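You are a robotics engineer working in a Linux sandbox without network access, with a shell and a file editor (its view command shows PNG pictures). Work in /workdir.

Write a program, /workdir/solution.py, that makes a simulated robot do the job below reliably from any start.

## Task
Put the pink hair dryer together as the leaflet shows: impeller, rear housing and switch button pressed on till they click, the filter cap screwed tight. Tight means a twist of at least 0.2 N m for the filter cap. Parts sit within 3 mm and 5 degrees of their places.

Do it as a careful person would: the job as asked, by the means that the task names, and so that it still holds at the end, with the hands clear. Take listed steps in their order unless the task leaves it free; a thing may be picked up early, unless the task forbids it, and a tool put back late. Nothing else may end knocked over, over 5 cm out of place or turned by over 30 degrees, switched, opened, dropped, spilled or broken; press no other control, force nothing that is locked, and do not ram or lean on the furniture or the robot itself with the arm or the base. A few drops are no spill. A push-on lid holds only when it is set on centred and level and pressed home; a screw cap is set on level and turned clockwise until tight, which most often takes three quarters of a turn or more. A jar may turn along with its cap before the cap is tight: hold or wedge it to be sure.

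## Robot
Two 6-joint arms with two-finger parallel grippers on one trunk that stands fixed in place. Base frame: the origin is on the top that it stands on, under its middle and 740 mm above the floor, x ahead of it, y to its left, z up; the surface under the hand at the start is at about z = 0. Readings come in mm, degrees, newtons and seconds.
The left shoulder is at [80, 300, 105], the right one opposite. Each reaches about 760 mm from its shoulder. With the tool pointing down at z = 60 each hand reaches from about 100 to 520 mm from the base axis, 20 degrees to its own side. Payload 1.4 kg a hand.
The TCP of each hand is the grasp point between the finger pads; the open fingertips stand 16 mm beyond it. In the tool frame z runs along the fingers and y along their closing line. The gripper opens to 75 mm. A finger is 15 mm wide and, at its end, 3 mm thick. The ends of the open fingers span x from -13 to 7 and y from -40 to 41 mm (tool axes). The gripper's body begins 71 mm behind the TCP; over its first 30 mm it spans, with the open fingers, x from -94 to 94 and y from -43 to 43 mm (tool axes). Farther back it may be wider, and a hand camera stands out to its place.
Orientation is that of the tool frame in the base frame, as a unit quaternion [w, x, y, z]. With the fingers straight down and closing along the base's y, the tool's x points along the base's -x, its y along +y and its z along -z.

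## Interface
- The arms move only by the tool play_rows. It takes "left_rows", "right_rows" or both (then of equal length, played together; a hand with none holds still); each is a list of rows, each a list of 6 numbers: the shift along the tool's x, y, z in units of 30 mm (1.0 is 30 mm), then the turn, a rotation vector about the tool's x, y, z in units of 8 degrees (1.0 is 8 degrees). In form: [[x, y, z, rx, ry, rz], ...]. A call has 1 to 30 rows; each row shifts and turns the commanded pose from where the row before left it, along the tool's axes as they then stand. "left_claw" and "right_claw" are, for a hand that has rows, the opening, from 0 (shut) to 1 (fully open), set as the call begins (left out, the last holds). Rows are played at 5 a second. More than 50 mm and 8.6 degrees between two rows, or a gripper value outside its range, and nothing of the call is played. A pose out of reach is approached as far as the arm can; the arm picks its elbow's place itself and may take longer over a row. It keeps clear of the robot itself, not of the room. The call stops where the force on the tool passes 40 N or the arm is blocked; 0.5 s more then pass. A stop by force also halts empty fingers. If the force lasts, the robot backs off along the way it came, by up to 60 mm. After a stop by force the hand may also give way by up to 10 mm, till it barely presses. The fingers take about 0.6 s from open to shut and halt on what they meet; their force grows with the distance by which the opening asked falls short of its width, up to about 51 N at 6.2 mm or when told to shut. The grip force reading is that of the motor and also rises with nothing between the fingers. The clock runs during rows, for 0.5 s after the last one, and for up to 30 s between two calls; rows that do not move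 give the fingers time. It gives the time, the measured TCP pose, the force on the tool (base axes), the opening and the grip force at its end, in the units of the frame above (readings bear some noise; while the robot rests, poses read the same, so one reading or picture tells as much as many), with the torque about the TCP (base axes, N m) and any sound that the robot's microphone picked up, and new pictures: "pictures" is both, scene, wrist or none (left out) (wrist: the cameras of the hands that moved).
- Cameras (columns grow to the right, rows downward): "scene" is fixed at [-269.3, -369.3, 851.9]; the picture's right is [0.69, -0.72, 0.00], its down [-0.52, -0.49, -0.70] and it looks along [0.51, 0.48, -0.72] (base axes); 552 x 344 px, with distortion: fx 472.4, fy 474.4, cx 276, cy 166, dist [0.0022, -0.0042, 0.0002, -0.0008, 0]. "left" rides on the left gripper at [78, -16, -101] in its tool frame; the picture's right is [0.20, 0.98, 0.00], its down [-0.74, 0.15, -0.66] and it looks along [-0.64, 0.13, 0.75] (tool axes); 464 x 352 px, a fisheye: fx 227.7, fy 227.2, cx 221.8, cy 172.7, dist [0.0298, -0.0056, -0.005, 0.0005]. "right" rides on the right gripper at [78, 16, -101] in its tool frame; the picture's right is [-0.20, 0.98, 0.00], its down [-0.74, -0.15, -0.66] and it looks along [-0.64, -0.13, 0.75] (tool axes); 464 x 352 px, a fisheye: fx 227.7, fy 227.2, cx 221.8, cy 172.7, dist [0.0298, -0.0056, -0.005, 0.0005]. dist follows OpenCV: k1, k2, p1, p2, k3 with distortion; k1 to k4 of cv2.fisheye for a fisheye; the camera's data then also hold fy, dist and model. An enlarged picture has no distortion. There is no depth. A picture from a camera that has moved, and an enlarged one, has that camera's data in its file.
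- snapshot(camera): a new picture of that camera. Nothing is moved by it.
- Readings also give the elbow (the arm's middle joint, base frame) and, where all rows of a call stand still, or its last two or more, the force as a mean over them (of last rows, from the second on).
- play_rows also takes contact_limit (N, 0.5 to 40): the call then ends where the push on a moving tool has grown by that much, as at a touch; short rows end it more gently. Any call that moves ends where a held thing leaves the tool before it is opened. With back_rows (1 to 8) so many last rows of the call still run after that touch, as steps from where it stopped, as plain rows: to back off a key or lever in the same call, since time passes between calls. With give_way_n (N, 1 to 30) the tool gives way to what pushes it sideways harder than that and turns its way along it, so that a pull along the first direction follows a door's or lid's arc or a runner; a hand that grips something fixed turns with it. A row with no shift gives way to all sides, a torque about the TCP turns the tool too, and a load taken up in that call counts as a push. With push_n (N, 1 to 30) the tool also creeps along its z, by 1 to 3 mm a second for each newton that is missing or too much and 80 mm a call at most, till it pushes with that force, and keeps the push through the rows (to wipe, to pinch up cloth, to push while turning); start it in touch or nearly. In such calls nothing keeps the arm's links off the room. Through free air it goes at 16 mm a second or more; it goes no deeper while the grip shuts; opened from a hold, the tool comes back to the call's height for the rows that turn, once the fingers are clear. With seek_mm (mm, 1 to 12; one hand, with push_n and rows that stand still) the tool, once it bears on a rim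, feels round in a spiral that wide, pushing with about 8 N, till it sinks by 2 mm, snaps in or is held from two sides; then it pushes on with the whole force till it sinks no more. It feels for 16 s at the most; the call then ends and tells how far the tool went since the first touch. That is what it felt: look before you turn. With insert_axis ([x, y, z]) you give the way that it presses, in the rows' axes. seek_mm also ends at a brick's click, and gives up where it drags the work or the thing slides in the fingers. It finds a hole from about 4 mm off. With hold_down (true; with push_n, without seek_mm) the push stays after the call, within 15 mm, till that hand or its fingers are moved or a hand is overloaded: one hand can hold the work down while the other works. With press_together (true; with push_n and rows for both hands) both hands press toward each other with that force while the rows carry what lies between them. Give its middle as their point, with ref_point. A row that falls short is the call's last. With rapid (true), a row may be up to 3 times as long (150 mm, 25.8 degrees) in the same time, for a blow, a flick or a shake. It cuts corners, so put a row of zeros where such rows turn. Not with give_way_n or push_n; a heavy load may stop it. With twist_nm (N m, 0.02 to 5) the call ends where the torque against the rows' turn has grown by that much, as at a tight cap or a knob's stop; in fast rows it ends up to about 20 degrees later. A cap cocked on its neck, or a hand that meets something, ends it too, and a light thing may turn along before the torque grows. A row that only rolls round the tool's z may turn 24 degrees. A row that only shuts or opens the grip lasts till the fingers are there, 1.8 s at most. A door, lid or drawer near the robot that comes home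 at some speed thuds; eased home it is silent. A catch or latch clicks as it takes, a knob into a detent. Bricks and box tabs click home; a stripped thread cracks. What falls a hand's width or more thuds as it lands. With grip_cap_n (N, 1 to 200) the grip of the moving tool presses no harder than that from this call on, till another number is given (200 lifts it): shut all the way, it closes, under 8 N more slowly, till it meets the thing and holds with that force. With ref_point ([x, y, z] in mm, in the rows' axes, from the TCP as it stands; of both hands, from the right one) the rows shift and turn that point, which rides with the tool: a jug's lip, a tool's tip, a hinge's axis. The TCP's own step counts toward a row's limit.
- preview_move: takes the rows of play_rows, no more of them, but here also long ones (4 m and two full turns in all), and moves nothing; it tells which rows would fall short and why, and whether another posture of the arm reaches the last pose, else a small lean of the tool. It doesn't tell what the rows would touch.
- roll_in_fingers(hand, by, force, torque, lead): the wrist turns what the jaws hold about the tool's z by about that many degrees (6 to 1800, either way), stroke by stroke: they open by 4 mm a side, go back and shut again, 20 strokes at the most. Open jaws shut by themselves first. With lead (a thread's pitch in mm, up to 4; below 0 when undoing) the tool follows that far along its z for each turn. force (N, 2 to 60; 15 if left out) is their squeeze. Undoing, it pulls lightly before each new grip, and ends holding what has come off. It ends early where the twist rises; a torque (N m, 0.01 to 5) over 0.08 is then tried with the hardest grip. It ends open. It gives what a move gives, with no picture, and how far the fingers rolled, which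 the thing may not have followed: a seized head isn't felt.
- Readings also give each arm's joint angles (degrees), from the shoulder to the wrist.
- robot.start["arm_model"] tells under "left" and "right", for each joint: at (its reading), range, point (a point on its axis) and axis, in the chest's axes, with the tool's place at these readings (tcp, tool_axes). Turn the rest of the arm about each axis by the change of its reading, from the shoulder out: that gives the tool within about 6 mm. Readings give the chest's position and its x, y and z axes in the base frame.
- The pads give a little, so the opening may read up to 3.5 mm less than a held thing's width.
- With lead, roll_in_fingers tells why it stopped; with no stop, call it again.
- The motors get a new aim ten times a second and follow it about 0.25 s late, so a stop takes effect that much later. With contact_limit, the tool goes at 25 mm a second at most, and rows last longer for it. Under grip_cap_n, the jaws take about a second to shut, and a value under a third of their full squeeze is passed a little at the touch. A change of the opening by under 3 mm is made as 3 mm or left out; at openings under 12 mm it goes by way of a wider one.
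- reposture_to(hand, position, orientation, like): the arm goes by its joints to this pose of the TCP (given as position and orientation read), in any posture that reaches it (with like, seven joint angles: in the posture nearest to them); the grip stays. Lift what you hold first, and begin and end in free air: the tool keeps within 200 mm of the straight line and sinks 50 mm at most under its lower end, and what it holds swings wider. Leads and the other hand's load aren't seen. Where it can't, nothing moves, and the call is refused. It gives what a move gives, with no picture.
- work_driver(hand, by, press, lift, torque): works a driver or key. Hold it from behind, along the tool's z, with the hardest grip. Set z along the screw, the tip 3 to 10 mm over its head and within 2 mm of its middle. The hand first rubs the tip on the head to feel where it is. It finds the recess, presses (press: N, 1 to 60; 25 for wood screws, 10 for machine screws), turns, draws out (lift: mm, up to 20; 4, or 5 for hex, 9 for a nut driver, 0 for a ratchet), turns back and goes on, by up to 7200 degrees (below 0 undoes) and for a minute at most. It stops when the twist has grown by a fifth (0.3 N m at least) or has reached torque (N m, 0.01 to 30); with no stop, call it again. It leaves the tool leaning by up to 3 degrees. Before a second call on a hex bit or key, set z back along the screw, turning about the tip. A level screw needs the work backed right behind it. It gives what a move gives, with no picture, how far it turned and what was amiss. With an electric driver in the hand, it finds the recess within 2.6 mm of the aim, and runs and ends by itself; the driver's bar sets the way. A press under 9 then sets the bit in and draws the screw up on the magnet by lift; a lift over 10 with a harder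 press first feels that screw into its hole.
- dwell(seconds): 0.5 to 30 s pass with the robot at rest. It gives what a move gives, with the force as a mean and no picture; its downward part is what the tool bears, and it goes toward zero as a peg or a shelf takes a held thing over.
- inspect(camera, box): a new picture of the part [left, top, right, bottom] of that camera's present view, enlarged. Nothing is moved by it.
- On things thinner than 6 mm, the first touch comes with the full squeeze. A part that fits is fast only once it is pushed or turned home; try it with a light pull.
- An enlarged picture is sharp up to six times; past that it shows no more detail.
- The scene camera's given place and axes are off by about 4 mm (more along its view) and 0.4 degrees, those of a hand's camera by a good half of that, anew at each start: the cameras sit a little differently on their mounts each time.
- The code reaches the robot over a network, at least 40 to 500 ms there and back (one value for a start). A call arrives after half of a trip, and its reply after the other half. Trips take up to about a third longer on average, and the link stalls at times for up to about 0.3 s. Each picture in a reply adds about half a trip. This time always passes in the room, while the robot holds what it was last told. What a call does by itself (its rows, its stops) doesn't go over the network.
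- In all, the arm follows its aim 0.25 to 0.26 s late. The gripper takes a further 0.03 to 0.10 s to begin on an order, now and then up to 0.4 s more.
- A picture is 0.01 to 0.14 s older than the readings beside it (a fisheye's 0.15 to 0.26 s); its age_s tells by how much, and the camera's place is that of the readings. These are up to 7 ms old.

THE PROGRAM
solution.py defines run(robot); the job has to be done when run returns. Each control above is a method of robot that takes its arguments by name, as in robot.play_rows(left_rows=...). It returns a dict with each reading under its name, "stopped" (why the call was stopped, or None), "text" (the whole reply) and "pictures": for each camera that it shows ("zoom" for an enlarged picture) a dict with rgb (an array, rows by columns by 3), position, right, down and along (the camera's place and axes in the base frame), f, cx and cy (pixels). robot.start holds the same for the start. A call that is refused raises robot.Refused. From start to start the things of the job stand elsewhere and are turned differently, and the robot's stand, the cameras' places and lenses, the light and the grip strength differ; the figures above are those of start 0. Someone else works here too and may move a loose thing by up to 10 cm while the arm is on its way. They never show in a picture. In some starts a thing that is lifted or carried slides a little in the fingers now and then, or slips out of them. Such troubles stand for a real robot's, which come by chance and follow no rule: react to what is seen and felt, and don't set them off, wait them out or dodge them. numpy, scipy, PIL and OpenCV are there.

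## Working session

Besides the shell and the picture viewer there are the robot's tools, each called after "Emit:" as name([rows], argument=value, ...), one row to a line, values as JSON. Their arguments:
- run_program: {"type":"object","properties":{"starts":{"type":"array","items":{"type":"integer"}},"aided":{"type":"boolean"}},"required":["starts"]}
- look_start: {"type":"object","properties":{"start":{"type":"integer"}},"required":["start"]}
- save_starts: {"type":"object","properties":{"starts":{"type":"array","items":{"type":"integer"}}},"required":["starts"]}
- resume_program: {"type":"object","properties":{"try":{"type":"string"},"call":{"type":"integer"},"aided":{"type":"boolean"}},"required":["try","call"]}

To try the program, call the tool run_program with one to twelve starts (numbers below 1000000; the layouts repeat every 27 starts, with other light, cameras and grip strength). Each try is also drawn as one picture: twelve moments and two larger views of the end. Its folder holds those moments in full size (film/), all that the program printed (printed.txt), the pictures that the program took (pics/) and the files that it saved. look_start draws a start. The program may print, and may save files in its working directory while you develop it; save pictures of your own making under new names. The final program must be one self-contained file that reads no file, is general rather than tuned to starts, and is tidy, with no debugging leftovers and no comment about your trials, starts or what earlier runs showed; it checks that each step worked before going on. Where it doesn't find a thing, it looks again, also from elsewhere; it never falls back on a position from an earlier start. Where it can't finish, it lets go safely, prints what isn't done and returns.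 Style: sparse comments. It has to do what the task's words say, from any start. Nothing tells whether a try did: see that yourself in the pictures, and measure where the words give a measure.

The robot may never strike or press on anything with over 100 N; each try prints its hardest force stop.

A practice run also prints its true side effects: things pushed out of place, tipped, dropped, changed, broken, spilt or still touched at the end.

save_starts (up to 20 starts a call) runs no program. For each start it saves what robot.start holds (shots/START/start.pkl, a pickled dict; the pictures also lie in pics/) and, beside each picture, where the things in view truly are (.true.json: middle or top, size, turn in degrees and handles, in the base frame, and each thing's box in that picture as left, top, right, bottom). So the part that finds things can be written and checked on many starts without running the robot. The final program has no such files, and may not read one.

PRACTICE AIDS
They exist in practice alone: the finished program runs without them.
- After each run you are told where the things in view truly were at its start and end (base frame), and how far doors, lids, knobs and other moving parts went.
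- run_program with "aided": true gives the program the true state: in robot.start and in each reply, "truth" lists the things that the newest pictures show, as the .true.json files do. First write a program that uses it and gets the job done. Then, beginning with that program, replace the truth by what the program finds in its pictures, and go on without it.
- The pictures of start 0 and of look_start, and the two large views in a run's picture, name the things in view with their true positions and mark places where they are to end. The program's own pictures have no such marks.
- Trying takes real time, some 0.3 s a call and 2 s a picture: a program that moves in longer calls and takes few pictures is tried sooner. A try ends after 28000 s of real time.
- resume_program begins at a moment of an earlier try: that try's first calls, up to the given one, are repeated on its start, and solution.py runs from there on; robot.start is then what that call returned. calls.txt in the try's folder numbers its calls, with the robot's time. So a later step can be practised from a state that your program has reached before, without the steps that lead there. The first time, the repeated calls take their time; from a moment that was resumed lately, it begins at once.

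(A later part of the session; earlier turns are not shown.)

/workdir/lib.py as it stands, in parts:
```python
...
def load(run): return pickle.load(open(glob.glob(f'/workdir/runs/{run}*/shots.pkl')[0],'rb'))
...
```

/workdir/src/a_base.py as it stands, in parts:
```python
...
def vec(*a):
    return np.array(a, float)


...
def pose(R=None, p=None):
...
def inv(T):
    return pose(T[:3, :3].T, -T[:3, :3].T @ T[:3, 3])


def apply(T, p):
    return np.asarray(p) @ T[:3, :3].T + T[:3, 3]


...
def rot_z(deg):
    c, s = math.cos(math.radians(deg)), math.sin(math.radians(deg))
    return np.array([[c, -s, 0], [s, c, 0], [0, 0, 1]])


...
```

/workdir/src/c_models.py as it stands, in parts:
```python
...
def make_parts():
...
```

```bash
cd /workdir && cat src/e_arm.py
```

```text
# ---------------------------------------------------------------- the arms

class Trouble(Exception):
    pass


def joint_twists(points, axes, pivot):
    """Shift of the pivot and turn of the tool for one degree of each joint, as columns."""
    return np.radians(np.c_[np.cross(axes, pivot - points), axes].T)


def gravity_torques(T, points, axes):
    centres = np.array([(points[1] + points[2]) / 2, (points[2] + points[3]) / 2, points[4],
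                        apply(T, vec(-44, 0, -165)), apply(T, vec(-40, 0, -85))])
    masses = np.triu(np.tile(vec(1.4, 1.0, 0.45, 0.4, 0.7), (6, 1)), -1)
    arm = masses @ centres - masses.sum(1)[:, None] * points
    return 9.81e-3 * (arm[:, 0] * axes[:, 1] - arm[:, 1] * axes[:, 0])


class Arm:
    """One arm. Its readings differ from where it truly is by joint offsets, sag, backlash, the place of
    its base and of its camera, and a rest that changes as it moves: x holds them all, P their covariance."""

    OFFSET, SAG, LASH, REST, BASE, MOUNT = (slice(6 * i, 6 * i + 6) for i in range(6))
    REST_SPREAD = vec(0.12, 0.15, 0.15, 0.25, 0.3, 0.3)
    STIFFNESS = vec(80, 80, 80, 10, 10, 10) / 1.17
    WIDE = [40, 0, 420, 200]

    def __init__(self, robot, side, world):
        self.robot, self.side, self.world = robot, side, world
        self.sign = 1 if side == "left" else -1
        self.root = vec(60, 300 * self.sign, 105)
        self.x, self.play, self.way = np.zeros(36), np.zeros(6), np.zeros(6)
        self.x[self.SAG] = 0, 0.03, 0.25, 0.25, 1.0, 0.5
        self.x[self.LASH] = -0.17, -0.02, -0.03, -0.08, -0.17, -0.22
        self.P = np.diag(np.r_[[2.5] * 6, 0.01, 0.06, 0.1, 0.3, 0.5, 0.5, [0.08] * 6, self.REST_SPREAD,
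                               5, 5, 2, np.radians([0.2, 0.2, 0.7]), [2] * 3, np.radians([0.3] * 3)] ** 2)
        self.band = vec(0.4, 0.9, 1.05, 1.0, 0.7, 0.65)
        self.q = np.delete(robot.start[side + "_joint angles"], 2)
        self.take(robot.start)
        self.aim, self.doubt = self.q.copy(), np.full(6, 0.3)
        self.lens = robot.start["pictures"][side]
        self.mount = inv(forward(self.sign, self.q)[0]) @ Picture(self.lens).read
        self.held, self.in_hand = None, None
        world.arms.append(self)

    def take(self, reply):
        q = np.delete(reply[self.side + "_joint angles"], 2)
        T, points, axes = forward(self.sign, q)
        J = joint_twists(points, axes, T[:3, 3])[:3]
        q += J.T @ np.linalg.solve(J @ J.T + 6 * np.eye(3), reply[self.side + "_position"] - T[:3, 3])
        self.play = np.clip(self.play + (q - self.q) / 0.15, -1, 1)
        self.q, self.reply = q, reply
        self.width = reply[self.side + "_width"]
        self.force = np.array(reply.get(self.side + "_mean force", reply[self.side + "_force"]))

    # where the arm truly is

    def bend(self, q, play):
        x = self.x
        return x[self.OFFSET] + x[self.SAG] * gravity_torques(*forward(self.sign, q)) + x[self.LASH] * play + x[self.REST]

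    def tool_at(self, q, play):
        return twist(self.x[self.BASE], self.root) @ forward(self.sign, q + self.bend(q, play))[0]

    @property
    def tool(self):
        return self.tool_at(self.q, self.play)

    @property
    def eye_in_hand(self):
        return twist(self.x[self.MOUNT], self.mount[:3, 3]) @ self.mount

    @property
    def camera(self):
        return self.tool @ self.eye_in_hand

    def joints_for(self, T, play=0.0):
        """The readings at which the tool truly has this pose, or None."""
        true = inverse(self.sign, inv(twist(self.x[self.BASE], self.root)) @ T)
        return None if true is None else true - self.bend(true - self.x[self.OFFSET], play)

    def camera_twists(self, pivot):
        """How the camera moves, as a twist about the pivot, with each entry of x."""
        T, points, axes = forward(self.sign, self.q + self.bend(self.q, self.play))
        J = joint_twists(points, axes, pivot)
        base = joint_twists(np.tile(self.root, (3, 1)), np.eye(3), pivot)
        mount = joint_twists(np.tile(apply(T, self.mount[:3, 3]), (3, 1)), T[:3, :3].T, pivot)
        return np.c_[J, J * gravity_torques(T, points, axes), J * self.play, J,
                     np.eye(6)[:, :3], np.degrees(base), np.r_[T[:3, :3], np.zeros((3, 3))], np.degrees(mount)]

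    def forget(self, degrees):
        keep = np.ones(36)
        keep[self.REST] = math.exp(-0.1 - degrees / 25)
        self.x *= keep
        self.P = self.P * np.outer(keep, keep)
        self.P[self.REST, self.REST] += np.diag((1 - keep[self.REST] ** 2) * self.REST_SPREAD ** 2)

    def register(self, pics, placed):
        """Corrects x, and the pictures' poses, from things whose places are known."""
        pivot = self.tool[:3, 3]
        J = self.camera_twists(pivot)
        C = J @ self.P @ J.T + spread(0.05, 0.01)
        saved = [pic.blockers for pic in pics]
        for pic in pics:
            pic.blockers = [b for b in pic.blockers if not any(b[0] is shape for shape, _ in placed)]
        fit = Fit(pics, placed, pivot, C * 1.5 + spread(0.3, 0.05))
        for pic, blockers in zip(pics, saved):
            pic.blockers = blockers
        d = untwist(inv(fit.M), pivot)
        if fit.score < 0.33 or fit.count < 25 or d @ np.linalg.solve(C + spread(1.0, 0.2), d) > 40:
            return None
        gain = self.P @ J.T @ np.linalg.inv(C)
        wanted = inv(fit.M) @ self.camera
        for _ in range(3):
            self.x += gain @ untwist(wanted @ inv(self.camera), pivot)
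        self.P = self.P - gain @ (C - np.linalg.inv(np.linalg.inv(C) + fit.H)) @ gain.T
        self.note_held()
        for pic in pics:
            self.place_picture(pic)
        return fit

    def note_held(self):
        if self.held:
            self.held.T = self.camera @ self.in_hand

    # pictures

    def place_picture(self, pic):
        pic.T = self.camera
        pic.blockers = self.world.blockers() + [(hand_shape(self.width), self.tool)]
        return pic

    def picture(self, box):
        reply = self.robot.inspect(camera=self.side, box=[int(round(v)) for v in box])
        return self.place_picture(Picture(reply["pictures"]["zoom"]))

    def zoom(self, point, radius):
        return self.picture(box_round(self.lens, self.camera, point, radius))

    def sight(self):
        pic = self.picture(self.WIDE)
        pic.fit = self.register([pic], self.world.landmarks())
        return pic

    # room

    def balls(self, q, width=None, coarse=False):
        T, points, _ = forward(self.sign, q + self.bend(q, 0.0))
        hand = hand_balls(self.width if width is None else width, self.sign)
        if coarse:
            hand = np.vstack([hand[-18:], [(-10, 0, -15, 50)]])
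        links = [(*(a + s * (b - a)), r) for a, b, r in ((points[1], points[2], 50), (points[2], points[3], 46))
                 for s in np.linspace(0, 1, 6)[1:]] + [(*points[4], 50), (*(points[4] - 50 * T[:3, 2]), 42)]
        out = [moved_balls(T, hand), links]
        if self.held:
            out.append(moved_balls(T @ self.eye_in_hand @ self.in_hand, part_balls(self.held)))
        return moved_balls(twist(self.x[self.BASE], self.root), np.vstack(out))

    def route(self, goal, margin=22.0):
        """Joint poses to pass on the way to the goal, clear of all that is known."""
        things = self.world.obstacles(self)
        start = self.q
        ends = [things.clearance(self.balls(q)) for q in (start, goal)]

        def clear(stops):
            path = [q for a, b in zip(stops, stops[1:]) for q in joint_line(self.sign, a, b, 18, 5)]
            tips = [forward(self.sign, q)[0][:3, 3] for q in [start] + path]
            for q, tip in zip(path, tips[1:]):
                need = min(margin, ends[0] - 2 + 0.1 * norm(tip - tips[0]), ends[1] - 2 + 0.1 * norm(tip - tips[-1]))
                if things.clearance(self.balls(q)) < need:
                    return False
            return True

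        def raised(q, by):
            up = inverse(self.sign, shifted(forward(self.sign, q)[0], UP * by))
            return up if slack(up) > 3 else within_limits(q - by / 60 * vec(0, 6, 5, 0, 0, 0))

        middle = (start + goal) / 2
        tucked = [np.r_[q[0], -30, 85, 65, 90, 0] for q in (start, goal)]
        vias = [[]] + [v for by in (40, 90, 160) for v in (
            [raised(middle, by)], [raised(start, by)], [raised(goal, by)], [raised(start, by), raised(goal, by)])]
        vias += [tucked] + [[raised(start, by)] + tucked + [raised(goal, by)] for by in (40, 100)]
        for via in vias:
            if clear([start] + via + [goal]):
                return via + [goal]
        raise Trouble("no free way for the %s arm" % self.side)

    # motion

    def send(self, aims, **options):
        """Plays rows that take the commanded pose through these joint angles; tells why it stopped, if so."""
        poses = [forward(self.sign, q)[0] for q in [self.aim] + aims]
        rows = []
        for A, B in zip(poses, poses[1:]):
            far, turn = gap(A, B)
            n = max(1, math.ceil(max(far / 45, turn / 8)))
            for i in range(n):
                D = inv(blend(A, B, i / n)) @ blend(A, B, (i + 1) / n)
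                rows.append([float(v) for v in np.r_[D[:3, 3] / 30, np.degrees(rotvec(D[:3, :3])) / 8]])
        before = self.q
        size = math.ceil(len(rows) / math.ceil(len(rows) / 30))
        for i in range(0, len(rows), size):
            reply = self.robot.play_rows(**{self.side + "_rows": rows[i:i + size]}, **options)
            self.take(reply)
            if reply["stopped"]:
                break
        self.aim = aims[-1]
        if reply["stopped"]:
            self.aim, self.doubt = self.q.copy(), np.full(6, 1.0)
        self.forget(np.abs(self.q - before).max())
        self.note_held()
        return reply["stopped"]

    def follow(self, path, rest=1, push=0.0, free=True, **options):
        """Leads the readings along a path: each joint's command runs ahead of it by its friction."""
        ref, way, lead, aims = self.q.copy(), self.way.copy(), 0.5 * self.way * self.band, []
        start, play = self.q, self.play
        for q in path:
            go = np.abs(q - ref) > 0.05
            now = np.where(go, np.sign(q - ref), way)
            play = np.clip(play + np.where(go, q - ref, 0) / 0.15, -1, 1)
            way, ref = now, np.where(go, q, ref)
            lead = np.where(go, way * self.band, lead)
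            aims.append(ref + lead + push)
        stopped = self.send(aims + aims[-1:] * rest, **options)
        driven = np.abs(lead) > 0.9 * self.band
        if not stopped:
            self.way, self.play = way, np.where(np.abs(play) > 0.99, play, self.play)
            if free:
                short = np.where(driven, ref - self.q, 0)
                self.doubt += 0.001 + 0.0004 * np.abs(self.q - start).max()
                gain = np.where(driven, self.doubt / (self.doubt + 0.06), 0)
                self.aim = self.aim - gain * short
                self.band = np.clip(self.band + np.clip(0.12 * (1 - gain) * short * way, -0.06, 0.06), 0.2, 2.0)
                self.doubt *= 1 - gain
        return stopped

    def must(self, stopped):
        if stopped:
            raise Trouble("the %s arm stopped: %s" % (self.side, stopped))

    def travel(self, goal, **options):
        stops = [self.q] + self.route(goal)
        path = [q for a, b in zip(stops, stops[1:]) for q in joint_line(self.sign, a, b, 28, 6.5)]
        path = [self.q + 0.35 * (path[0] - self.q)] + path[:-1] + [goal + 0.3 * (([self.q] + path)[-2] - goal), goal]
        self.must(self.follow(path, **options))

    def straight(self, T, step=8.0, start=None):
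        """The readings along a straight line to a true pose."""
        A = self.tool if start is None else start
        far, turn = gap(A, T)
        n = max(1, math.ceil(max(far / step, turn / (0.4 * step))))
        goal = self.joints_for(T)
        if slack(goal) < 0:
            raise Trouble("out of the %s arm's reach" % self.side)
        way = np.where(np.abs(goal - self.q) > 0.3, np.sign(goal - self.q), self.play)
        path = [self.joints_for(blend(A, T, (i + 1) / n), way) for i in range(n)]
        if min(map(slack, path)) < -2:
            raise Trouble("out of the %s arm's reach" % self.side)
        return path

    def move(self, T, step=8.0, **options):
        self.must(self.follow(self.straight(T, step), **options))

    def lead_for(self, force, point, torque=np.zeros(3)):
        """How far the joints' commands must run ahead to push with a force (N) at a point, and a torque (N m)."""
        _, points, axes = forward(self.sign, self.q + self.bend(self.q, self.play))
        points = apply(twist(self.x[self.BASE], self.root), points)
        return np.degrees((np.cross(axes, point - points) @ force / 1000 + axes @ torque) / self.STIFFNESS)

    def claw(self, width, force=None, rows=4):
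        options = {self.side + "_claw": float(min(1.0, width / 75))}
        if force:
            options["grip_cap_n"] = float(force)
        return self.send([self.aim] * rows, **options)


def within_limits(q, margin=4.0):
    return np.clip(q, LIMITS[:, 0] + margin + 26 * (np.arange(6) == 2), LIMITS[:, 1] - margin)


def joint_line(sign, a, b, step, turn):
    far, angle_ = gap(forward(sign, a)[0], forward(sign, b)[0])
    n = max(1, math.ceil(max(far / step, angle_ / turn, np.abs(b - a).max() / turn)))
    return [a + (b - a) * (i + 1) / n for i in range(n)]


def lens_pixels(lens, camera, P):
    X = apply(inv(camera), P)
    r = np.hypot(X[:, 0], X[:, 1]) + 1e-9
    if lens.get("model") == "fisheye":
        t = np.arctan2(r, X[:, 2])
        scale = t * (1 + sum(k * t ** (2 * i + 2) for i, k in enumerate(lens["dist"]))) / r
    else:
        scale = 1 / np.maximum(X[:, 2], 1)
    return vec(lens["cx"], lens["cy"]) + lens["f"] * scale[:, None] * X[:, :2]


def box_round(lens, camera, point, radius):
    """The part of a camera's view that holds a ball."""
    d = unit(point - camera[:3, 3])
    u = unit(cross(d, camera[:3, 1]))
    a = np.arange(8)[:, None] * math.pi / 4
    px = lens_pixels(lens, camera, point + radius * (np.cos(a) * u + np.sin(a) * cross(d, u)))
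    size = np.array(lens["rgb"].shape[1::-1])
    low = np.clip(px.min(0), 0, size - 30)
    return np.r_[low, np.clip(px.max(0), low + 30, size)]
```

```bash
cd /workdir && cat exp/dev2.py exp/e6.py exp/e7.py exp/e9.py lib.py t13.py sh.py mont.py
```

```text
import pickle,time
np.set_printoptions(precision=2,suppress=True,linewidth=220)
LOG=open('log.txt','w')
def log(*a): print(*a,file=LOG,flush=True)
SHOTS=[]
def keep(pic,tag,**kw):
    SHOTS.append(dict(rgb=pic.rgb,f=pic.f,cx=pic.c[0],cy=pic.c[1],position=pic.eye.copy(),right=pic.T[:3,0],down=pic.T[:3,1],along=pic.T[:3,2],tag=tag,**kw))
def save(): pickle.dump(SHOTS,open('shots.pkl','wb'))
def true_world(robot,truth):
    w=World(); t={x['name']:x for x in truth}
    b=t['dryer board']; w.set_board(pose(rot_z(b['yaw']),vec(b['centre'][0],b['centre'][1],0)))
    for p in w.parts:
        if p.name in t and t[p.name]['tilt']<3: p.T=pose(rot_z(t[p.name]['yaw']),vec(*t[p.name]['centre'])-UP*p.height/2)
    return w
def azimuth(arm,p): return math.degrees(math.atan2(p[1]-arm.root[1],p[0]-arm.root[0]))
def tool_on(p,az,lean):
    R=tool_axes(az,lean); return pose(R,p-R@PAD)
def grasp_on(part,T,az,lean):
    R=tool_axes(az,lean); return T@pose(R,UP*part.grip-R@PAD)
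def extras(r): return {k:v for k,v in r.items() if not k.startswith(('left','right','chest')) and k not in('text','truth','pictures','time_s') and v}
def run(robot):
    try: Job(robot).main()
    finally: save()
class Job:
  def __init__(s,robot):
    s.robot=robot; s.w=w=true_world(robot,robot.start['truth'])
    arms=[Arm(robot,x,w) for x in('left','right')]
    arms.sort(key=lambda a:norm(a.root-w.body[:3,3])); s.a,s.o=arms
  def film(s,tag,z=110,r=70,p=None):
    p=s.w.body[:3,3]+UP*z if p is None else p
    pic=s.o.zoom(p,r); keep(pic,'H '+tag)
  def tr(s,part):
    r=s.robot.snapshot(camera=s.a.side)
    for t in r['truth']:
        if t['name']==part.name: return 'TRUE',np.array(t['centre'])-UP*part.height/2-s.w.home(part,0)[:3,3],t['tilt']
  def fit_loose(s,a,part):
    pic=a.zoom(part.middle,math.hypot(part.radius,part.height/2)+14); pic.blockers=[b for b in pic.blockers if b[0] is not part.shape]
    f=Fit([pic],[(part.shape,part.T)],part.T[:3,3],spread([4,4,0.8],[0.5,0.5,3]))
    part.T=f.M@part.T; log(' loose',round(float(f.score),2),untwist(f.M,part.T[:3,3])*[1,1,1,57,57,57]); keep(pic,'loose '+part.name,part=part.name,T=part.T.copy())
    if f.score<0.4:
        t=[t for t in s.robot.snapshot(camera=a.side)['truth']+s.robot.snapshot(camera='scene')['truth'] if t['name']==part.name][0]
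        part.T=pose(rot_z(t['yaw']),vec(*t['centre'])-UP*part.height/2); a.move(shifted(a.tool,40*UP)); raise Trouble('moved')
  def fit_held(s,a,pic,prior):
    part=a.held; b=pic.blockers; pic.blockers=[x for x in b if x[0] is not part.shape]
    piv=apply(part.T,UP*part.grip)
    f=Fit([pic],[(part.shape,part.T)],piv,prior); pic.blockers=b
    a.in_hand=inv(a.camera)@f.M@part.T; a.note_held()
    return round(float(f.score),2),int(f.count),untwist(f.M,piv)*[1,1,1,57,57,57]
  def pick(s,part,lean0=25):
    a,w=s.a,s.w; op=min(75,part.width+26); best=None
    things=w.obstacles(a)
    for lean in(lean0,lean0+5,lean0+10,lean0+15,lean0+20):
        for d in(0,-20,20,-40,40,-60,60,-80,80,-100,100):
            az=azimuth(a,part.middle)+d; G=grasp_on(part,pose(None,part.T[:3,3]),az,lean); q=a.joints_for(G); qh=a.joints_for(shifted(G,60*UP))
            if slack(q)>4 and slack(qh)>4 and things.clearance(a.balls(q,op))>0.5 and things.clearance(a.balls(qh,op))>8: best=az,lean;break
        if best: break
    log('PICK',part.name,best); az,lean=best
    G=lambda:grasp_on(part,pose(None,part.T[:3,3]),az,lean)
    a.travel(a.joints_for(shifted(G(),60*UP)),**{a.side+'_claw':op/75}); a.sight(); s.fit_loose(a,part)
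    a.move(shifted(G(),(part.height-part.grip+16)*UP)); s.fit_loose(a,part)
    a.move(G(),step=5)
    for k in range(3):
        e=a.tool[:3,3]-G()[:3,3]
        if norm(e)<1.2: break
        a.move(G())
    log(' at grasp',e)
    a.claw(0,part.squeeze,rows=9); log(' closed',a.width,a.reply[a.side+'_finger_force'],a.force)
    assert a.width>5
    a.held=part; part.state='held'; a.in_hand=inv(a.camera)@part.T
    a.move(shifted(a.tool,30*UP),step=6)
    pic=a.zoom(part.middle,math.hypot(part.radius,part.height/2)+10)
    log(' held',s.fit_held(a,pic,spread(2,2.5)),'w',a.width,'in tool',apply(inv(a.tool),apply(part.T,UP*part.grip)),(inv(a.tool)@part.T)[:3,2]); keep(pic,'held '+part.name,part=part.name,T=part.T.copy())
  def look(s,tag,prior=spread(0.7,1.0)):
    a,w=s.a,s.w; part=a.held or s.part
    m=w.home(part,part.mouth)[:3,3]
    c=(m+part.middle)/2 if part.radius<20 else (m+part.middle)/2-UP*5
    pic=a.zoom(c,max(part.radius+22,norm(m-part.middle)/2+part.height/2+12))
    f=a.register([pic],w.dryer()); h=s.fit_held(a,pic,prior) if a.held else None
    log('  ',tag,'reg',f and round(float(f.score),2),'held',h,'->',*s.err(),'F',a.force); keep(pic,tag,part=part.name,T=part.T.copy())
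  def err(s):
    part=s.a.held or s.part
    return part.T[:3,3]-s.w.home(part,0)[:3,3],np.degrees(part.T[:2,2])
  def target(s,z):
    a=s.a; part=a.held
    R=swing(part.T[:3,2],UP)@part.T[:3,:3]
    return pose(R,s.w.home(part,z)[:3,3])@inv(part.T)@a.tool
  def insert(s,part,depth,press):
    a,w=s.a,s.w; s.part=part
    top=max([82]+[p.seat+p.height for p in w.parts if p.state=='home']) if part.name!='switch button' else 68
    T=s.target(top+22); az=math.degrees(math.atan2(-T[1,0],-T[0,0])); c=w.home(part)[:3,3]; things=w.obstacles(a)
    for d in(0,-20,20,-40,40,-60,60):
        T2=twist(np.r_[0,0,0,0,0,math.radians(azimuth(a,c)+d-az)],c)@T; q=a.joints_for(T2)
        if slack(q)>3 and things.clearance(a.balls(a.joints_for(shifted(T2,-(top+22-part.mouth-2)*UP)))[:-len(part_balls(part))])>2: break
    log('INSERT',part.name,d,slack(q))
    a.travel(q); s.o.travel(s.watch); s.o.sight(); a.sight(); s.look('hover',spread(1.5,2))
    if top>part.mouth+5:
        a.move(s.target(top+3),step=5); s.look('top')
    a.move(s.target(part.mouth+3),step=5); s.look('near')
    for k in range(6):
        e,t=s.err()
        if norm(e[:2])<0.6 and norm(t)<0.8: break
        a.move(s.target(part.mouth+3))
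    s.look('aligned %d'%k); s.film('aligned',part.mouth,p=w.home(part,part.mouth)[:3,3],r=55)
    for trial in range(4):
        a.follow(a.straight(s.target(max(depth,part.mouth-8)),step=2),free=False,rest=2); log('  down',*s.err(),a.force,extras(a.reply)); s.look('down')
        if s.err()[0][2]<max(depth,part.mouth-8)+2.5 or s.err()[0][2]<part.mouth-2: break
        s.film('blocked',p=w.home(part,part.mouth)[:3,3],r=55)
        a.move(s.target(part.mouth+2.5),step=3); s.look('back')
    if depth<part.mouth-8:
        a.follow(a.straight(s.target(depth),step=3),free=False,rest=2); log('  deep',*s.err(),a.force,extras(a.reply)); s.look('deep')
    log('  ',s.tr(part))
    if press:
        q0=a.q.copy(); aim=a.aim.copy(); pt=part.T[:3,3].copy()
        lead=a.lead_for(-UP,pt)
        for F in(5,10,15,20,25,30):
            st=a.send([aim+lead*f for f in np.linspace(F-5,F,4)[1:]]+[aim+lead*F]*2); log('  press',F,a.force,a.q-q0,a.width,extras(a.reply),s.tr(part))
            if st or 'click' in a.reply['text']: break
        s.film('pressed',p=w.home(part,part.mouth)[:3,3],r=55)
        if not st: a.send([aim+lead*f for f in np.linspace(F,0,6)[1:]]+[aim])
    a.held=None; part.state='loose'
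    a.claw(min(75,part.width+(12 if part.name=='heater core' else 20)),rows=6); log('  open',extras(a.reply),s.tr(part))
    a.move(shifted(a.tool,45*UP),step=6); log('  left',extras(a.reply),s.tr(part)); part.T=w.home(part); part.state='home'
    keep(a.zoom(w.home(part,part.mouth)[:3,3],55),'done '+part.name); s.film('done',p=w.home(part,part.mouth)[:3,3],r=55); s.o.travel(s.rest)
  def main(s):
    a,o,w=s.a,s.o,s.w
    for b in(a,o):
        b.follow(joint_line(b.sign,b.q,vec(b.q[0],-30,85,65,90,0),28,6.5)); b.sight()
    c=w.body[:3,3]; az=azimuth(o,c); d=unit(np.r_[(c-o.root)[:2],0])
    s.rest=o.q.copy(); s.watch=o.joints_for(tool_on(c-d*200+UP*170,az,35))
    for name,depth,press in PLAN:
        part=w.part(name)
        for k in range(3):
            try: s.pick(part); break
            except Trouble as e: log('TROUBLE',e)
        s.insert(part,depth,press)
PLAN=[('mica liner',41,0),('heater core',24,0),('dryer motor',72,0),('dryer impeller',112,1),('rear housing',74,1),('lint filter',141,0),('switch button',61,1)]
def run(robot):
    try: Cap(robot).main()
    finally: save()
class Cap(Job):
  def __init__(s,robot):
    s.robot=robot
    st=dict(robot.start); pics={}
    for c in('left','right','scene'):
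        r=robot.snapshot(camera=c); pics[c]=r['pictures'][c]
    st['pictures']=pics; robot.start=st
    s.w=w=true_world(robot,r['truth'])
    arms=[Arm(robot,x,w) for x in('left','right')]
    arms.sort(key=lambda a:norm(a.root-w.body[:3,3])); s.a,s.o=arms
    for p in w.parts:
        if p.name!='filter cap': p.T=w.home(p); p.state='home'
  def tr(s,part):
    r=s.robot.snapshot(camera=s.a.side)
    return [(t['name'][:6],t['centre'],t['yaw'],t['tilt']) for t in r['truth'] if t['name'] in('filter cap','rear housing','dryer body')]
  def tw(s):
    a=s.a; r=a.reply; c=s.w.body[:3,3]
    return round(r[a.side+'_wrist_torque'][2]+cross(a.tool[:3,3]-c,np.array(r[a.side+'_force']))[2]/1000,2)
  def main(s):
    a,w=s.a,s.w; part=s.part=w.part('filter cap'); c=w.body[:3,3]
    a.sight()
    for d,l in((30,30),(-30,35)):
        a.travel(a.joints_for(tool_on(c+UP*220,azimuth(a,c)+d,l))); a.sight()
    for k in range(3):
        try: s.pick(part,25); break
        except Trouble as e: log('TROUBLE',e)
    T=s.target(175); az=math.degrees(math.atan2(-T[1,0],-T[0,0]))
    spin=lambda T,d:twist(np.r_[0,0,0,0,0,math.radians(d)],c)@T
    log('slack',[(d,round(slack(a.joints_for(spin(shifted(T,-36*UP),azimuth(a,c)+d-az))))) for d in range(-90,91,15)])
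    a.travel(a.joints_for(spin(T,azimuth(a,c)+40-az))); a.sight(); s.look('hover',spread(1.5,2))
    a.move(s.target(155),step=4); s.look('near')
    a.move(s.target(151),step=2)
    for k in range(6):
        e,t=s.err()
        if norm(e[:2])<0.6 and norm(t)<0.8: break
        a.move(s.target(151))
    s.look('aligned')
    for z in(146,142,138,134):
        a.follow(a.straight(s.target(z),step=2),free=False,rest=2); log('down',z,*s.err(),a.force,extras(a.reply),s.tr(part))
    s.look('down')
    total=0
    for stroke in range(8):
        T0=a.tool; z=T0[2,3]; n=4 if stroke==0 else 5
        for k in range(n):
            path=[a.joints_for(spin(T0,-20*k-4*(i+1)),a.way) for i in range(5)]
            a.follow(path,free=False,push=a.lead_for(-3*UP,part.T[:3,3]),rest=2)
            lag=np.degrees(rotvec(a.tool[:3,:3]@spin(T0,-20*k-20)[:3,:3].T))
            log('turn',stroke,k,'twist',s.tw(),'lag',lag,'F',a.force,'w',a.width,a.reply[a.side+'_finger_force'],'dz',round(a.tool[2,3]-z,1),extras(a.reply),s.tr(part))
            if abs(s.tw())>0.6: break
        s.look('turned')
        tight=abs(s.tw())>0.6
        a.send([a.q+0]*3); held=a.in_hand; a.held=None
        a.claw(75,rows=5); log('open',s.tr(part))
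        if tight: break
        T=a.tool; az=math.degrees(math.atan2(-T[1,0],-T[0,0])); d=azimuth(a,c)+50-az
        a.follow([a.joints_for(spin(T,d*(i+1)/16)) for i in range(16)]); a.sight()
        a.move(grasp_on(part,pose(None,part.T[:3,3]*[0,0,1]+c*[1,1,0]),azimuth(a,c)+50,25))
        a.claw(0,25,rows=9); a.held=part; part.T=pose(None,part.T[:3,3]*[0,0,1]+c*[1,1,0]); a.in_hand=inv(a.camera)@part.T; log('regrip',a.width,a.force,s.tr(part))
    a.move(shifted(a.tool,40*UP)); keep(a.zoom(c+UP*140,55),'done'); log(s.tr(part))
def run(robot):
    try: Cap3(robot).main()
    finally: save()
class Cap3(Cap):
  def main(s):
    a,o,w=s.a,s.o,s.w; part=s.part=w.part('filter cap'); c=w.body[:3,3]=w.body[:3,3]+vec(0.5,-0.5,0)
    for p in w.parts: p.T=w.home(p); p.state='home'
    part.T=w.home(part,139)
    a.sight(); a.move(shifted(a.tool,45*UP)); a.sight()
    az=azimuth(a,c)+30
    a.travel(a.joints_for(shifted(grasp_on(part,part.T,az,35),75*UP))); a.sight()
    o.sight(); H=tool_on(c+UP*100,azimuth(o,c)-60,80)
    o.travel(o.joints_for(tool_on(c+UP*160-170*H[:3,2]*[1,1,0],azimuth(o,c)-30,45))); o.sight()
    o.travel(o.joints_for(shifted(H,-75*H[:3,2]))); keep(o.sight(),'pre'); pic=o.zoom(c+UP*100,70); f=o.register([pic],w.dryer()); keep(pic,'pre zoom'); log('reg',f and f.score)
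    o.move(shifted(H,-40*H[:3,2])); pic=o.zoom(c+UP*100,70); f=o.register([pic],w.dryer()); keep(pic,'near zoom'); log('reg',f and f.score)
    o.move(H,step=5); o.move(H); log('at hold',o.tool[:3,3]-H[:3,3],o.force,extras(o.reply),s.tr(part))
    o.claw(0,40,rows=9); log('hold',o.width,o.force,s.tr(part))
    o.send([o.q+o.lead_for(0*UP,c,0.2*UP)]*2); log('braced',s.tr(part))
    spin=lambda T,d:twist(np.r_[0,0,0,0,0,math.radians(d)],c)@T
    done=False
    for stroke in range(5):
        G=grasp_on(part,part.T,az+15,35)
        if stroke==0:
            a.move(shifted(G,30*UP)); log('above',a.tool[:3,3]-G[:3,3],extras(a.reply))
        else: a.follow([a.joints_for(spin(G,-30+5*(i+1))) for i in range(6)])
        pic=a.zoom(c+UP*135,55); f=a.register([pic],w.dryer()); keep(pic,'turner')
        a.move(G,step=5); a.move(G); log('at cap',a.tool[:3,3]-G[:3,3],a.force,extras(a.reply),a.reply['text'][:0])
        A,B=a.balls(a.q),o.balls(o.q); log('gap',(cdist(A[:,:3],B[:,:3])-A[:,3:]-B[:,3]).min())
        a.claw(0,40,rows=9); log('grip',a.width,a.force,s.tr(part)); T0=a.tool
        for k in range(5):
            a.follow([a.joints_for(spin(T0,-6*k-2*(i+1)),a.way) for i in range(3)],free=False,rest=2)
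            lag=np.degrees(rotvec(a.tool[:3,:3]@spin(T0,-6*k-6)[:3,:3].T)); t=s.tr(part); o.take(a.reply)
            log('turn',stroke,k,'twist',s.tw(),'lag',lag,'F',a.force,'o',o.force,o.reply['left_wrist_torque'],'w',a.width,extras(a.reply),t,'rel',(t[1][2]-t[0][2])%360)
            if abs(s.tw())>0.95 or 'heard' in a.reply: done=True; break
        a.send([a.aim+(a.q-a.aim)*(i+1)/3 for i in range(3)]); log('eased',a.force,s.tw(),s.tr(part))
        a.claw(75,rows=5); log('open',extras(a.reply),s.tr(part))
        if done: break
    o.send([o.q]*2); o.claw(75,rows=5); log('let go',extras(o.reply),s.tr(part))
    keep(Picture(s.robot.inspect(camera='scene',box=[180,60,400,260])['pictures']['zoom']),'scene')
    a.move(shifted(a.tool,50*UP)); o.move(shifted(H,-75*H[:3,2])); log('end',s.tr(part))
import glob,pickle,json,time,sys,os
for f in sorted(glob.glob('/workdir/src/*.py')): exec(compile(open(f).read(),f,'exec'))
from PIL import Image
from mont import mont
np.set_printoptions(precision=2,suppress=True,linewidth=200)
def load(run): return pickle.load(open(glob.glob(f'/workdir/runs/{run}*/shots.pkl')[0],'rb'))
def draw(pic,placed,k=1,im=None,col=None,gain=1.0):
    im=cv2.resize(np.clip(pic.rgb*gain,0,255).astype(np.uint8),None,fx=k,fy=k,interpolation=cv2.INTER_CUBIC) if im is None else im
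    t=Trace(pic,placed,np.zeros(3),6)
    if len(t.w)<2: return im
    t.scan(4); at,w=t.match(np.zeros(len(t.w)),1.2)
    for u,a in zip(t.uv,w):
        cv2.circle(im,tuple(int(x) for x in np.rint(((u+0.5)*k-0.5)*8)),8,col or ((0,255,0) if a>0.4 else (255,0,0)),-1,cv2.LINE_AA,3)
    return im
def sheet(ims,cols,scale=1.0,labels=None,out='view/a.png'):
    mont([Image.fromarray(i) for i in ims],'/workdir/'+out,cols,scale,labels or ['']*len(ims))
def truth(start):
    return {t['name']:t for t in json.load(open(f'/workdir/shots/{start}/pics/000_scene.true.json'))['things']}
from lib import *
class R: pass
def fake(n):
    r=R(); r.start=pickle.load(open(f'shots/{n}/start.pkl','rb')); tr=truth(n); w=World(); b=tr['dryer board']; w.set_board(pose(rot_z(b['yaw']),vec(*b['centre'][:2],0)))
    arms=[Arm(r,s,w) for s in('left','right')]; arms.sort(key=lambda a:norm(a.root-w.body[:3,3]))
    return w,arms,tr
def tool_on(p,az,lean):
    R=tool_axes(az,lean); return pose(R,p-R@PAD)
def azimuth(arm,p): return math.degrees(math.atan2(p[1]-arm.root[1],p[0]-arm.root[0]))
if __name__=='__main__':
  for n in range(14):
    w,arms,tr=fake(n); c=w.body[:3,3]; things=w.obstacles(); txt=''
    for turner,holder in(arms,arms[::-1]):
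        Ts=[]
        for lean in(25,35):
            for d in range(-75,76,15):
                qs=[turner.joints_for(tool_on(c+UP*153,azimuth(turner,c)+d+e,lean)) for e in(-15,15)]
                if min(map(slack,qs))>4: Ts.append((lean,d,np.vstack([turner.balls(q,62) for q in qs])))
        for sgn in(1,-1):
            best=(-99,)
            for lean in(60,70,80,90):
              for z in(88,100):
                for d in range(-180,180,10):
                    q=holder.joints_for(tool_on(c+UP*z,azimuth(holder,c)+d,lean*sgn))
                    if slack(q)<4: continue
                    B=holder.balls(q,75)
                    if things.clearance(B[B[:,3]>1])<3: continue
                    for tl,td,A in Ts:
                        g=(cdist(A[:,:3],B[:,:3])-A[:,3:]-B[:,3]).min()
                        if g>best[0]: best=(round(g),lean*sgn,z,d,tl,td)
            txt+=f' {best}'
    print(n,[int(norm((a.root-c)[:2])) for a in arms],tr['dryer board']['yaw'],'hyaw',(tr.get('rear housing',{'yaw':0})['yaw']-tr['dryer board']['yaw'])%360,txt)
import sys,pickle
from PIL import Image
from mont import mont
def show(run,sel,cols=4,scale=0.85,out='view/a.png'):
    import glob
    S=pickle.load(open(glob.glob(f'runs/{run}*/shots.pkl')[0],'rb'))
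    idx=[i for i,s in enumerate(S) if sel(i,s['tag'])]
    mont([Image.fromarray(S[i]['rgb']) for i in idx],out,cols,scale,[f"{i} {S[i]['tag']} f{S[i]['f']:.0f}" for i in idx])
if __name__=='__main__':
    show(sys.argv[1],eval('lambda i,t:'+sys.argv[2]),int(sys.argv[3]),float(sys.argv[4]))
import sys
from PIL import Image, ImageDraw
def mont(files,out,cols=2,scale=1.0,labels=None):
    ims=[Image.open(f).convert('RGB') if isinstance(f,str) else f for f in files]
    ims=[i.resize((int(i.width*scale),int(i.height*scale)),Image.LANCZOS) for i in ims]
    w=max(i.width for i in ims);h=max(i.height for i in ims)
    rows=(len(ims)+cols-1)//cols
    M=Image.new('RGB',(w*cols,h*rows))
    d=ImageDraw.Draw(M)
    for k,i in enumerate(ims):
        M.paste(i,((k%cols)*w,(k//cols)*h))
        t=labels[k] if labels else (files[k][-28:] if isinstance(files[k],str) else '')
        d.text(((k%cols)*w+2,(k//cols)*h+2),t,fill=(255,255,0))
    M.save(out)
if __name__=='__main__':
    mont(sys.argv[4:],sys.argv[1],int(sys.argv[2]),float(sys.argv[3]))
```

View /workdir/start0/pics/000_scene.png

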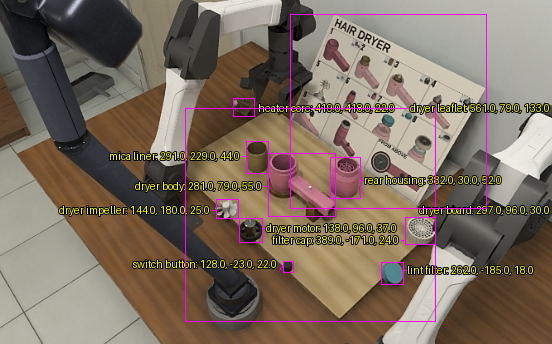

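```bash
cd /workdir && ls shots shots/0 shots/0/pics runs && cat shots/0/pics/*scene.true.json | head -80
```

```text
runs:
002_start0
003_start0
004_start12
005_start0
005_start2
005_start9
006_start12
007_start12
007_start2
008_start12
009_start12
010_start12
011_start12
012_start12
013_start12

shots:
0
1
10
11
12
13
2
3
4
5
6
7
8
9

shots/0:
pics
start.pkl

shots/0/pics:
000_left.json
000_left.png
000_left.true.json
000_right.json
000_right.png
000_right.true.json
000_scene.json
000_scene.png
000_scene.true.json
{"time_s": 0.0, "things": [{"name": "mica liner", "centre": [291.0, 229.0, 44.0], "size": [51.0, 51.0, 60.0], "yaw": -167.0, "tilt": 0, "foot_top_z": [14.0, 74.0], "box": [246, 141, 268, 173]}, {"name": "heater core", "centre": [419.0, 418.0, 22.0], "size": [44.0, 44.0, 57.0], "yaw": 8.0, "tilt": 90, "foot_top_z": [-6.0, 49.0], "box": [233, 98, 254, 116]}, {"name": "dryer motor", "centre": [138.0, 96.0, 37.0], "size": [51.0, 51.0, 46.0], "yaw": 136.0, "tilt": 0, "foot_top_z": [14.0, 60.0], "box": [239, 218, 262, 242]}, {"name": "lint filter", "centre": [262.0, -185.0, 18.0], "size": [42.0, 42.0, 16.0], "yaw": -46.0, "tilt": 36, "foot_top_z": [-6.0, 42.0], "box": [381, 262, 403, 284]}, {"name": "dryer impeller", "centre": [144.0, 180.0, 25.0], "size": [50.0, 49.0, 22.0], "yaw": 166.0, "tilt": 0, "foot_top_z": [14.0, 36.0], "box": [216, 199, 238, 218]}, {"name": "rear housing", "centre": [382.0, 30.0, 52.0], "size": [69.0, 69.0, 76.0], "yaw": 85.0, "tilt": 0, "foot_top_z": [14.0, 90.0], "box": [330, 157, 360, 198]}, {"name": "filter cap", "centre": [389.0, -171.0, 24.0], "size": [60.0, 60.0, 20.0], "yaw": 158.0, "tilt": 0, "foot_top_z": [14.0, 34.0], "box": [405, 217, 435, 244]}, {"name": "switch button", "centre": [128.0, -23.0, 22.0], "size": [18.0, 18.0, 16.0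], "yaw": 6.0, "tilt": 0, "foot_top_z": [14.0, 30.0], "box": [283, 261, 293, 272]}, {"name": "dryer body", "centre": [281.0, 79.0, 55.0], "size": [184.0, 69.0, 82.0], "yaw": -94.0, "tilt": 0, "foot_top_z": [14.0, 96.0], "box": [268, 153, 335, 216]}, {"name": "dryer board", "centre": [297.0, 96.0, 30.0], "size": [550.0, 330.0, 60.0], "yaw": -94.0, "tilt": 0, "foot_top_z": [0.0, 60.0], "box": [185, 108, 435, 321]}, {"name": "dryer leaflet", "centre": [561.0, 79.0, 133.0], "size": [420.0, 193.0, 265.0], "yaw": -94.0, "tilt": 0, "foot_top_z": [0.0, 265.0], "box": [290, 14, 486, 208]}]}
```

```bash
cd /workdir && python mont.py view/a.png 3 1.0 $(for i in 0 1 2 3 4 5 6 7 8; do echo shots/$i/pics/000_scene.png; done) && python mont.py view/b.png 3 1.0 $(for i in 9 10 11 12 13; do echo shots/$i/pics/000_scene.png; done) && cat > t14.py <<'E'
from lib import *
import glob
for n in range(14):
    tr={}
    for f in glob.glob(f'shots/{n}/pics/*.true.json'):
        for t in json.load(open(f))['things']: tr[t['name']]=t
    b=tr['dryer board']; B=pose(rot_z(b['yaw']),vec(*b['centre'][:2],0))
    s=f"{n} board {b['centre'][:2]} {b['yaw']}: "
    for p in make_parts():
        if p.name in tr:
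            t=tr[p.name]; c=apply(inv(B),vec(*t['centre']))
            s+=f"{p.name.split()[-1][:4]}({c[0]:.0f},{c[1]:.0f}"+(f",z{c[2]:.0f} T{t['tilt']} @{t['centre'][0]:.0f},{t['centre'][1]:.0f}" if t['tilt']>2 or abs(c[2]-14-p.height/2)>1.5 else '')+") "
        else: s+=p.name+'? '
    print(s)
E
python t14.py
```

```text
0 board [297.0, 96.0] -94.0: line(-132,-15) core(-330,99,z22 T90 @419,418) moto(11,-159) impe(-73,-158) hous(60,89) filt(283,-15,z18 T36 @262,-185) cap(260,110) butt(130,-160) 
1 board [353.0, -163.0] -40.0: line(-147,109) core(-77,-138) moto(-234,49) impe(-209,-129) hous(117,86) filt(219,89) cap(302,20,z17 T15 @597,-342) butt(-103,44) 
2 board [405.0, 130.0] -132.0: line(-252,-128) core(1,-111) moto(-177,-23) impe(98,-104) hous(219,105) filt(-91,68) cap(259,-39) butt(-95,-126) 
3 board [396.0, 96.0] 1.0: line(-149,56) core(-217,3) moto(-230,-113) impe(-127,-175,z21 T35 @272,-81) hous(-49,104) filt(87,80) cap(274,12) butt(-33,-206,z8 T180 @367,-111) 
4 board [389.0, -106.0] -38.0: line(-328,-71,z25 T90 @87,40) core(-63,-116) moto(-127,-18) impe(-180,-114) hous(37,101) filt(267,83) cap(174,95) butt(-8,-122) 
5 board [349.0, 164.0] -133.0: line(-271,135) core(-127,-16) moto(-190,54) impe(-285,-6,z20 T37 @539,376) hous(296,-22,z47 T19 @131,-37) filt(-22,68) cap(274,57) butt(194,-102) 
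6 board [370.0, 133.0] -139.0: line(45,-134) core(-234,-103) moto(-117,17) impe(-282,151,z22 T39 @682,204) hous(129,108) filt(257,131) cap(286,-41,z20 T22 @127,-24) butt(-94,-133) 
7 board [360.0, -163.0] -39.0: line(-138,-160) core(-331,-21,z21 T90 @89,29) moto(-240,-112) impe(56,-107) hous(70,99) filt(-90,81) cap(181,69) butt(-109,-39) 
8 board [372.0, -141.0] -41.0: line(-208,122) core(16,-91) moto(86,-182,z31 T26 @317,-335) impe(-135,-163) hous(26,92) filt(-84,78) cap(236,69) butt(-116,-57) 
9 board [423.0, -98.0] -41.0: line(-30,-118) core(-263,-113) moto(-192,-63) impe(64,-110) hous(2,79) filt(257,81) cap(174,113) butt(-100,-57) 
10 board [398.0, 97.0] 2.0: line(-227,-56) core(-265,70) moto(-130,-19) impe(-109,79) hous(91,100) filt(286,96,z17 T30 @680,203) cap(172,-32) butt(30,-130) 
11 board [352.0, 148.0] -133.0: line(-292,198,z26 T90 @696,226) core(-235,-144) moto(-56,-101) impe(-244,-51) hous(-47,97) filt(286,57,z17 T29 @198,-100) cap(215,-37) butt(-125,-6) 
12 board [384.0, -118.0] -39.0: line(-138,125) core(-241,-78) moto(-266,-12) impe(-178,22) hous(70,100) filt(195,87) cap(158,-20) butt(-151,-49) 
13 board [401.0, 103.0] -128.0: line(-268,54) core(-233,-62) moto(-98,-140) impe(-223,-142) hous(35,103) filt(183,49) cap(267,36) butt(-179,-26) 
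```

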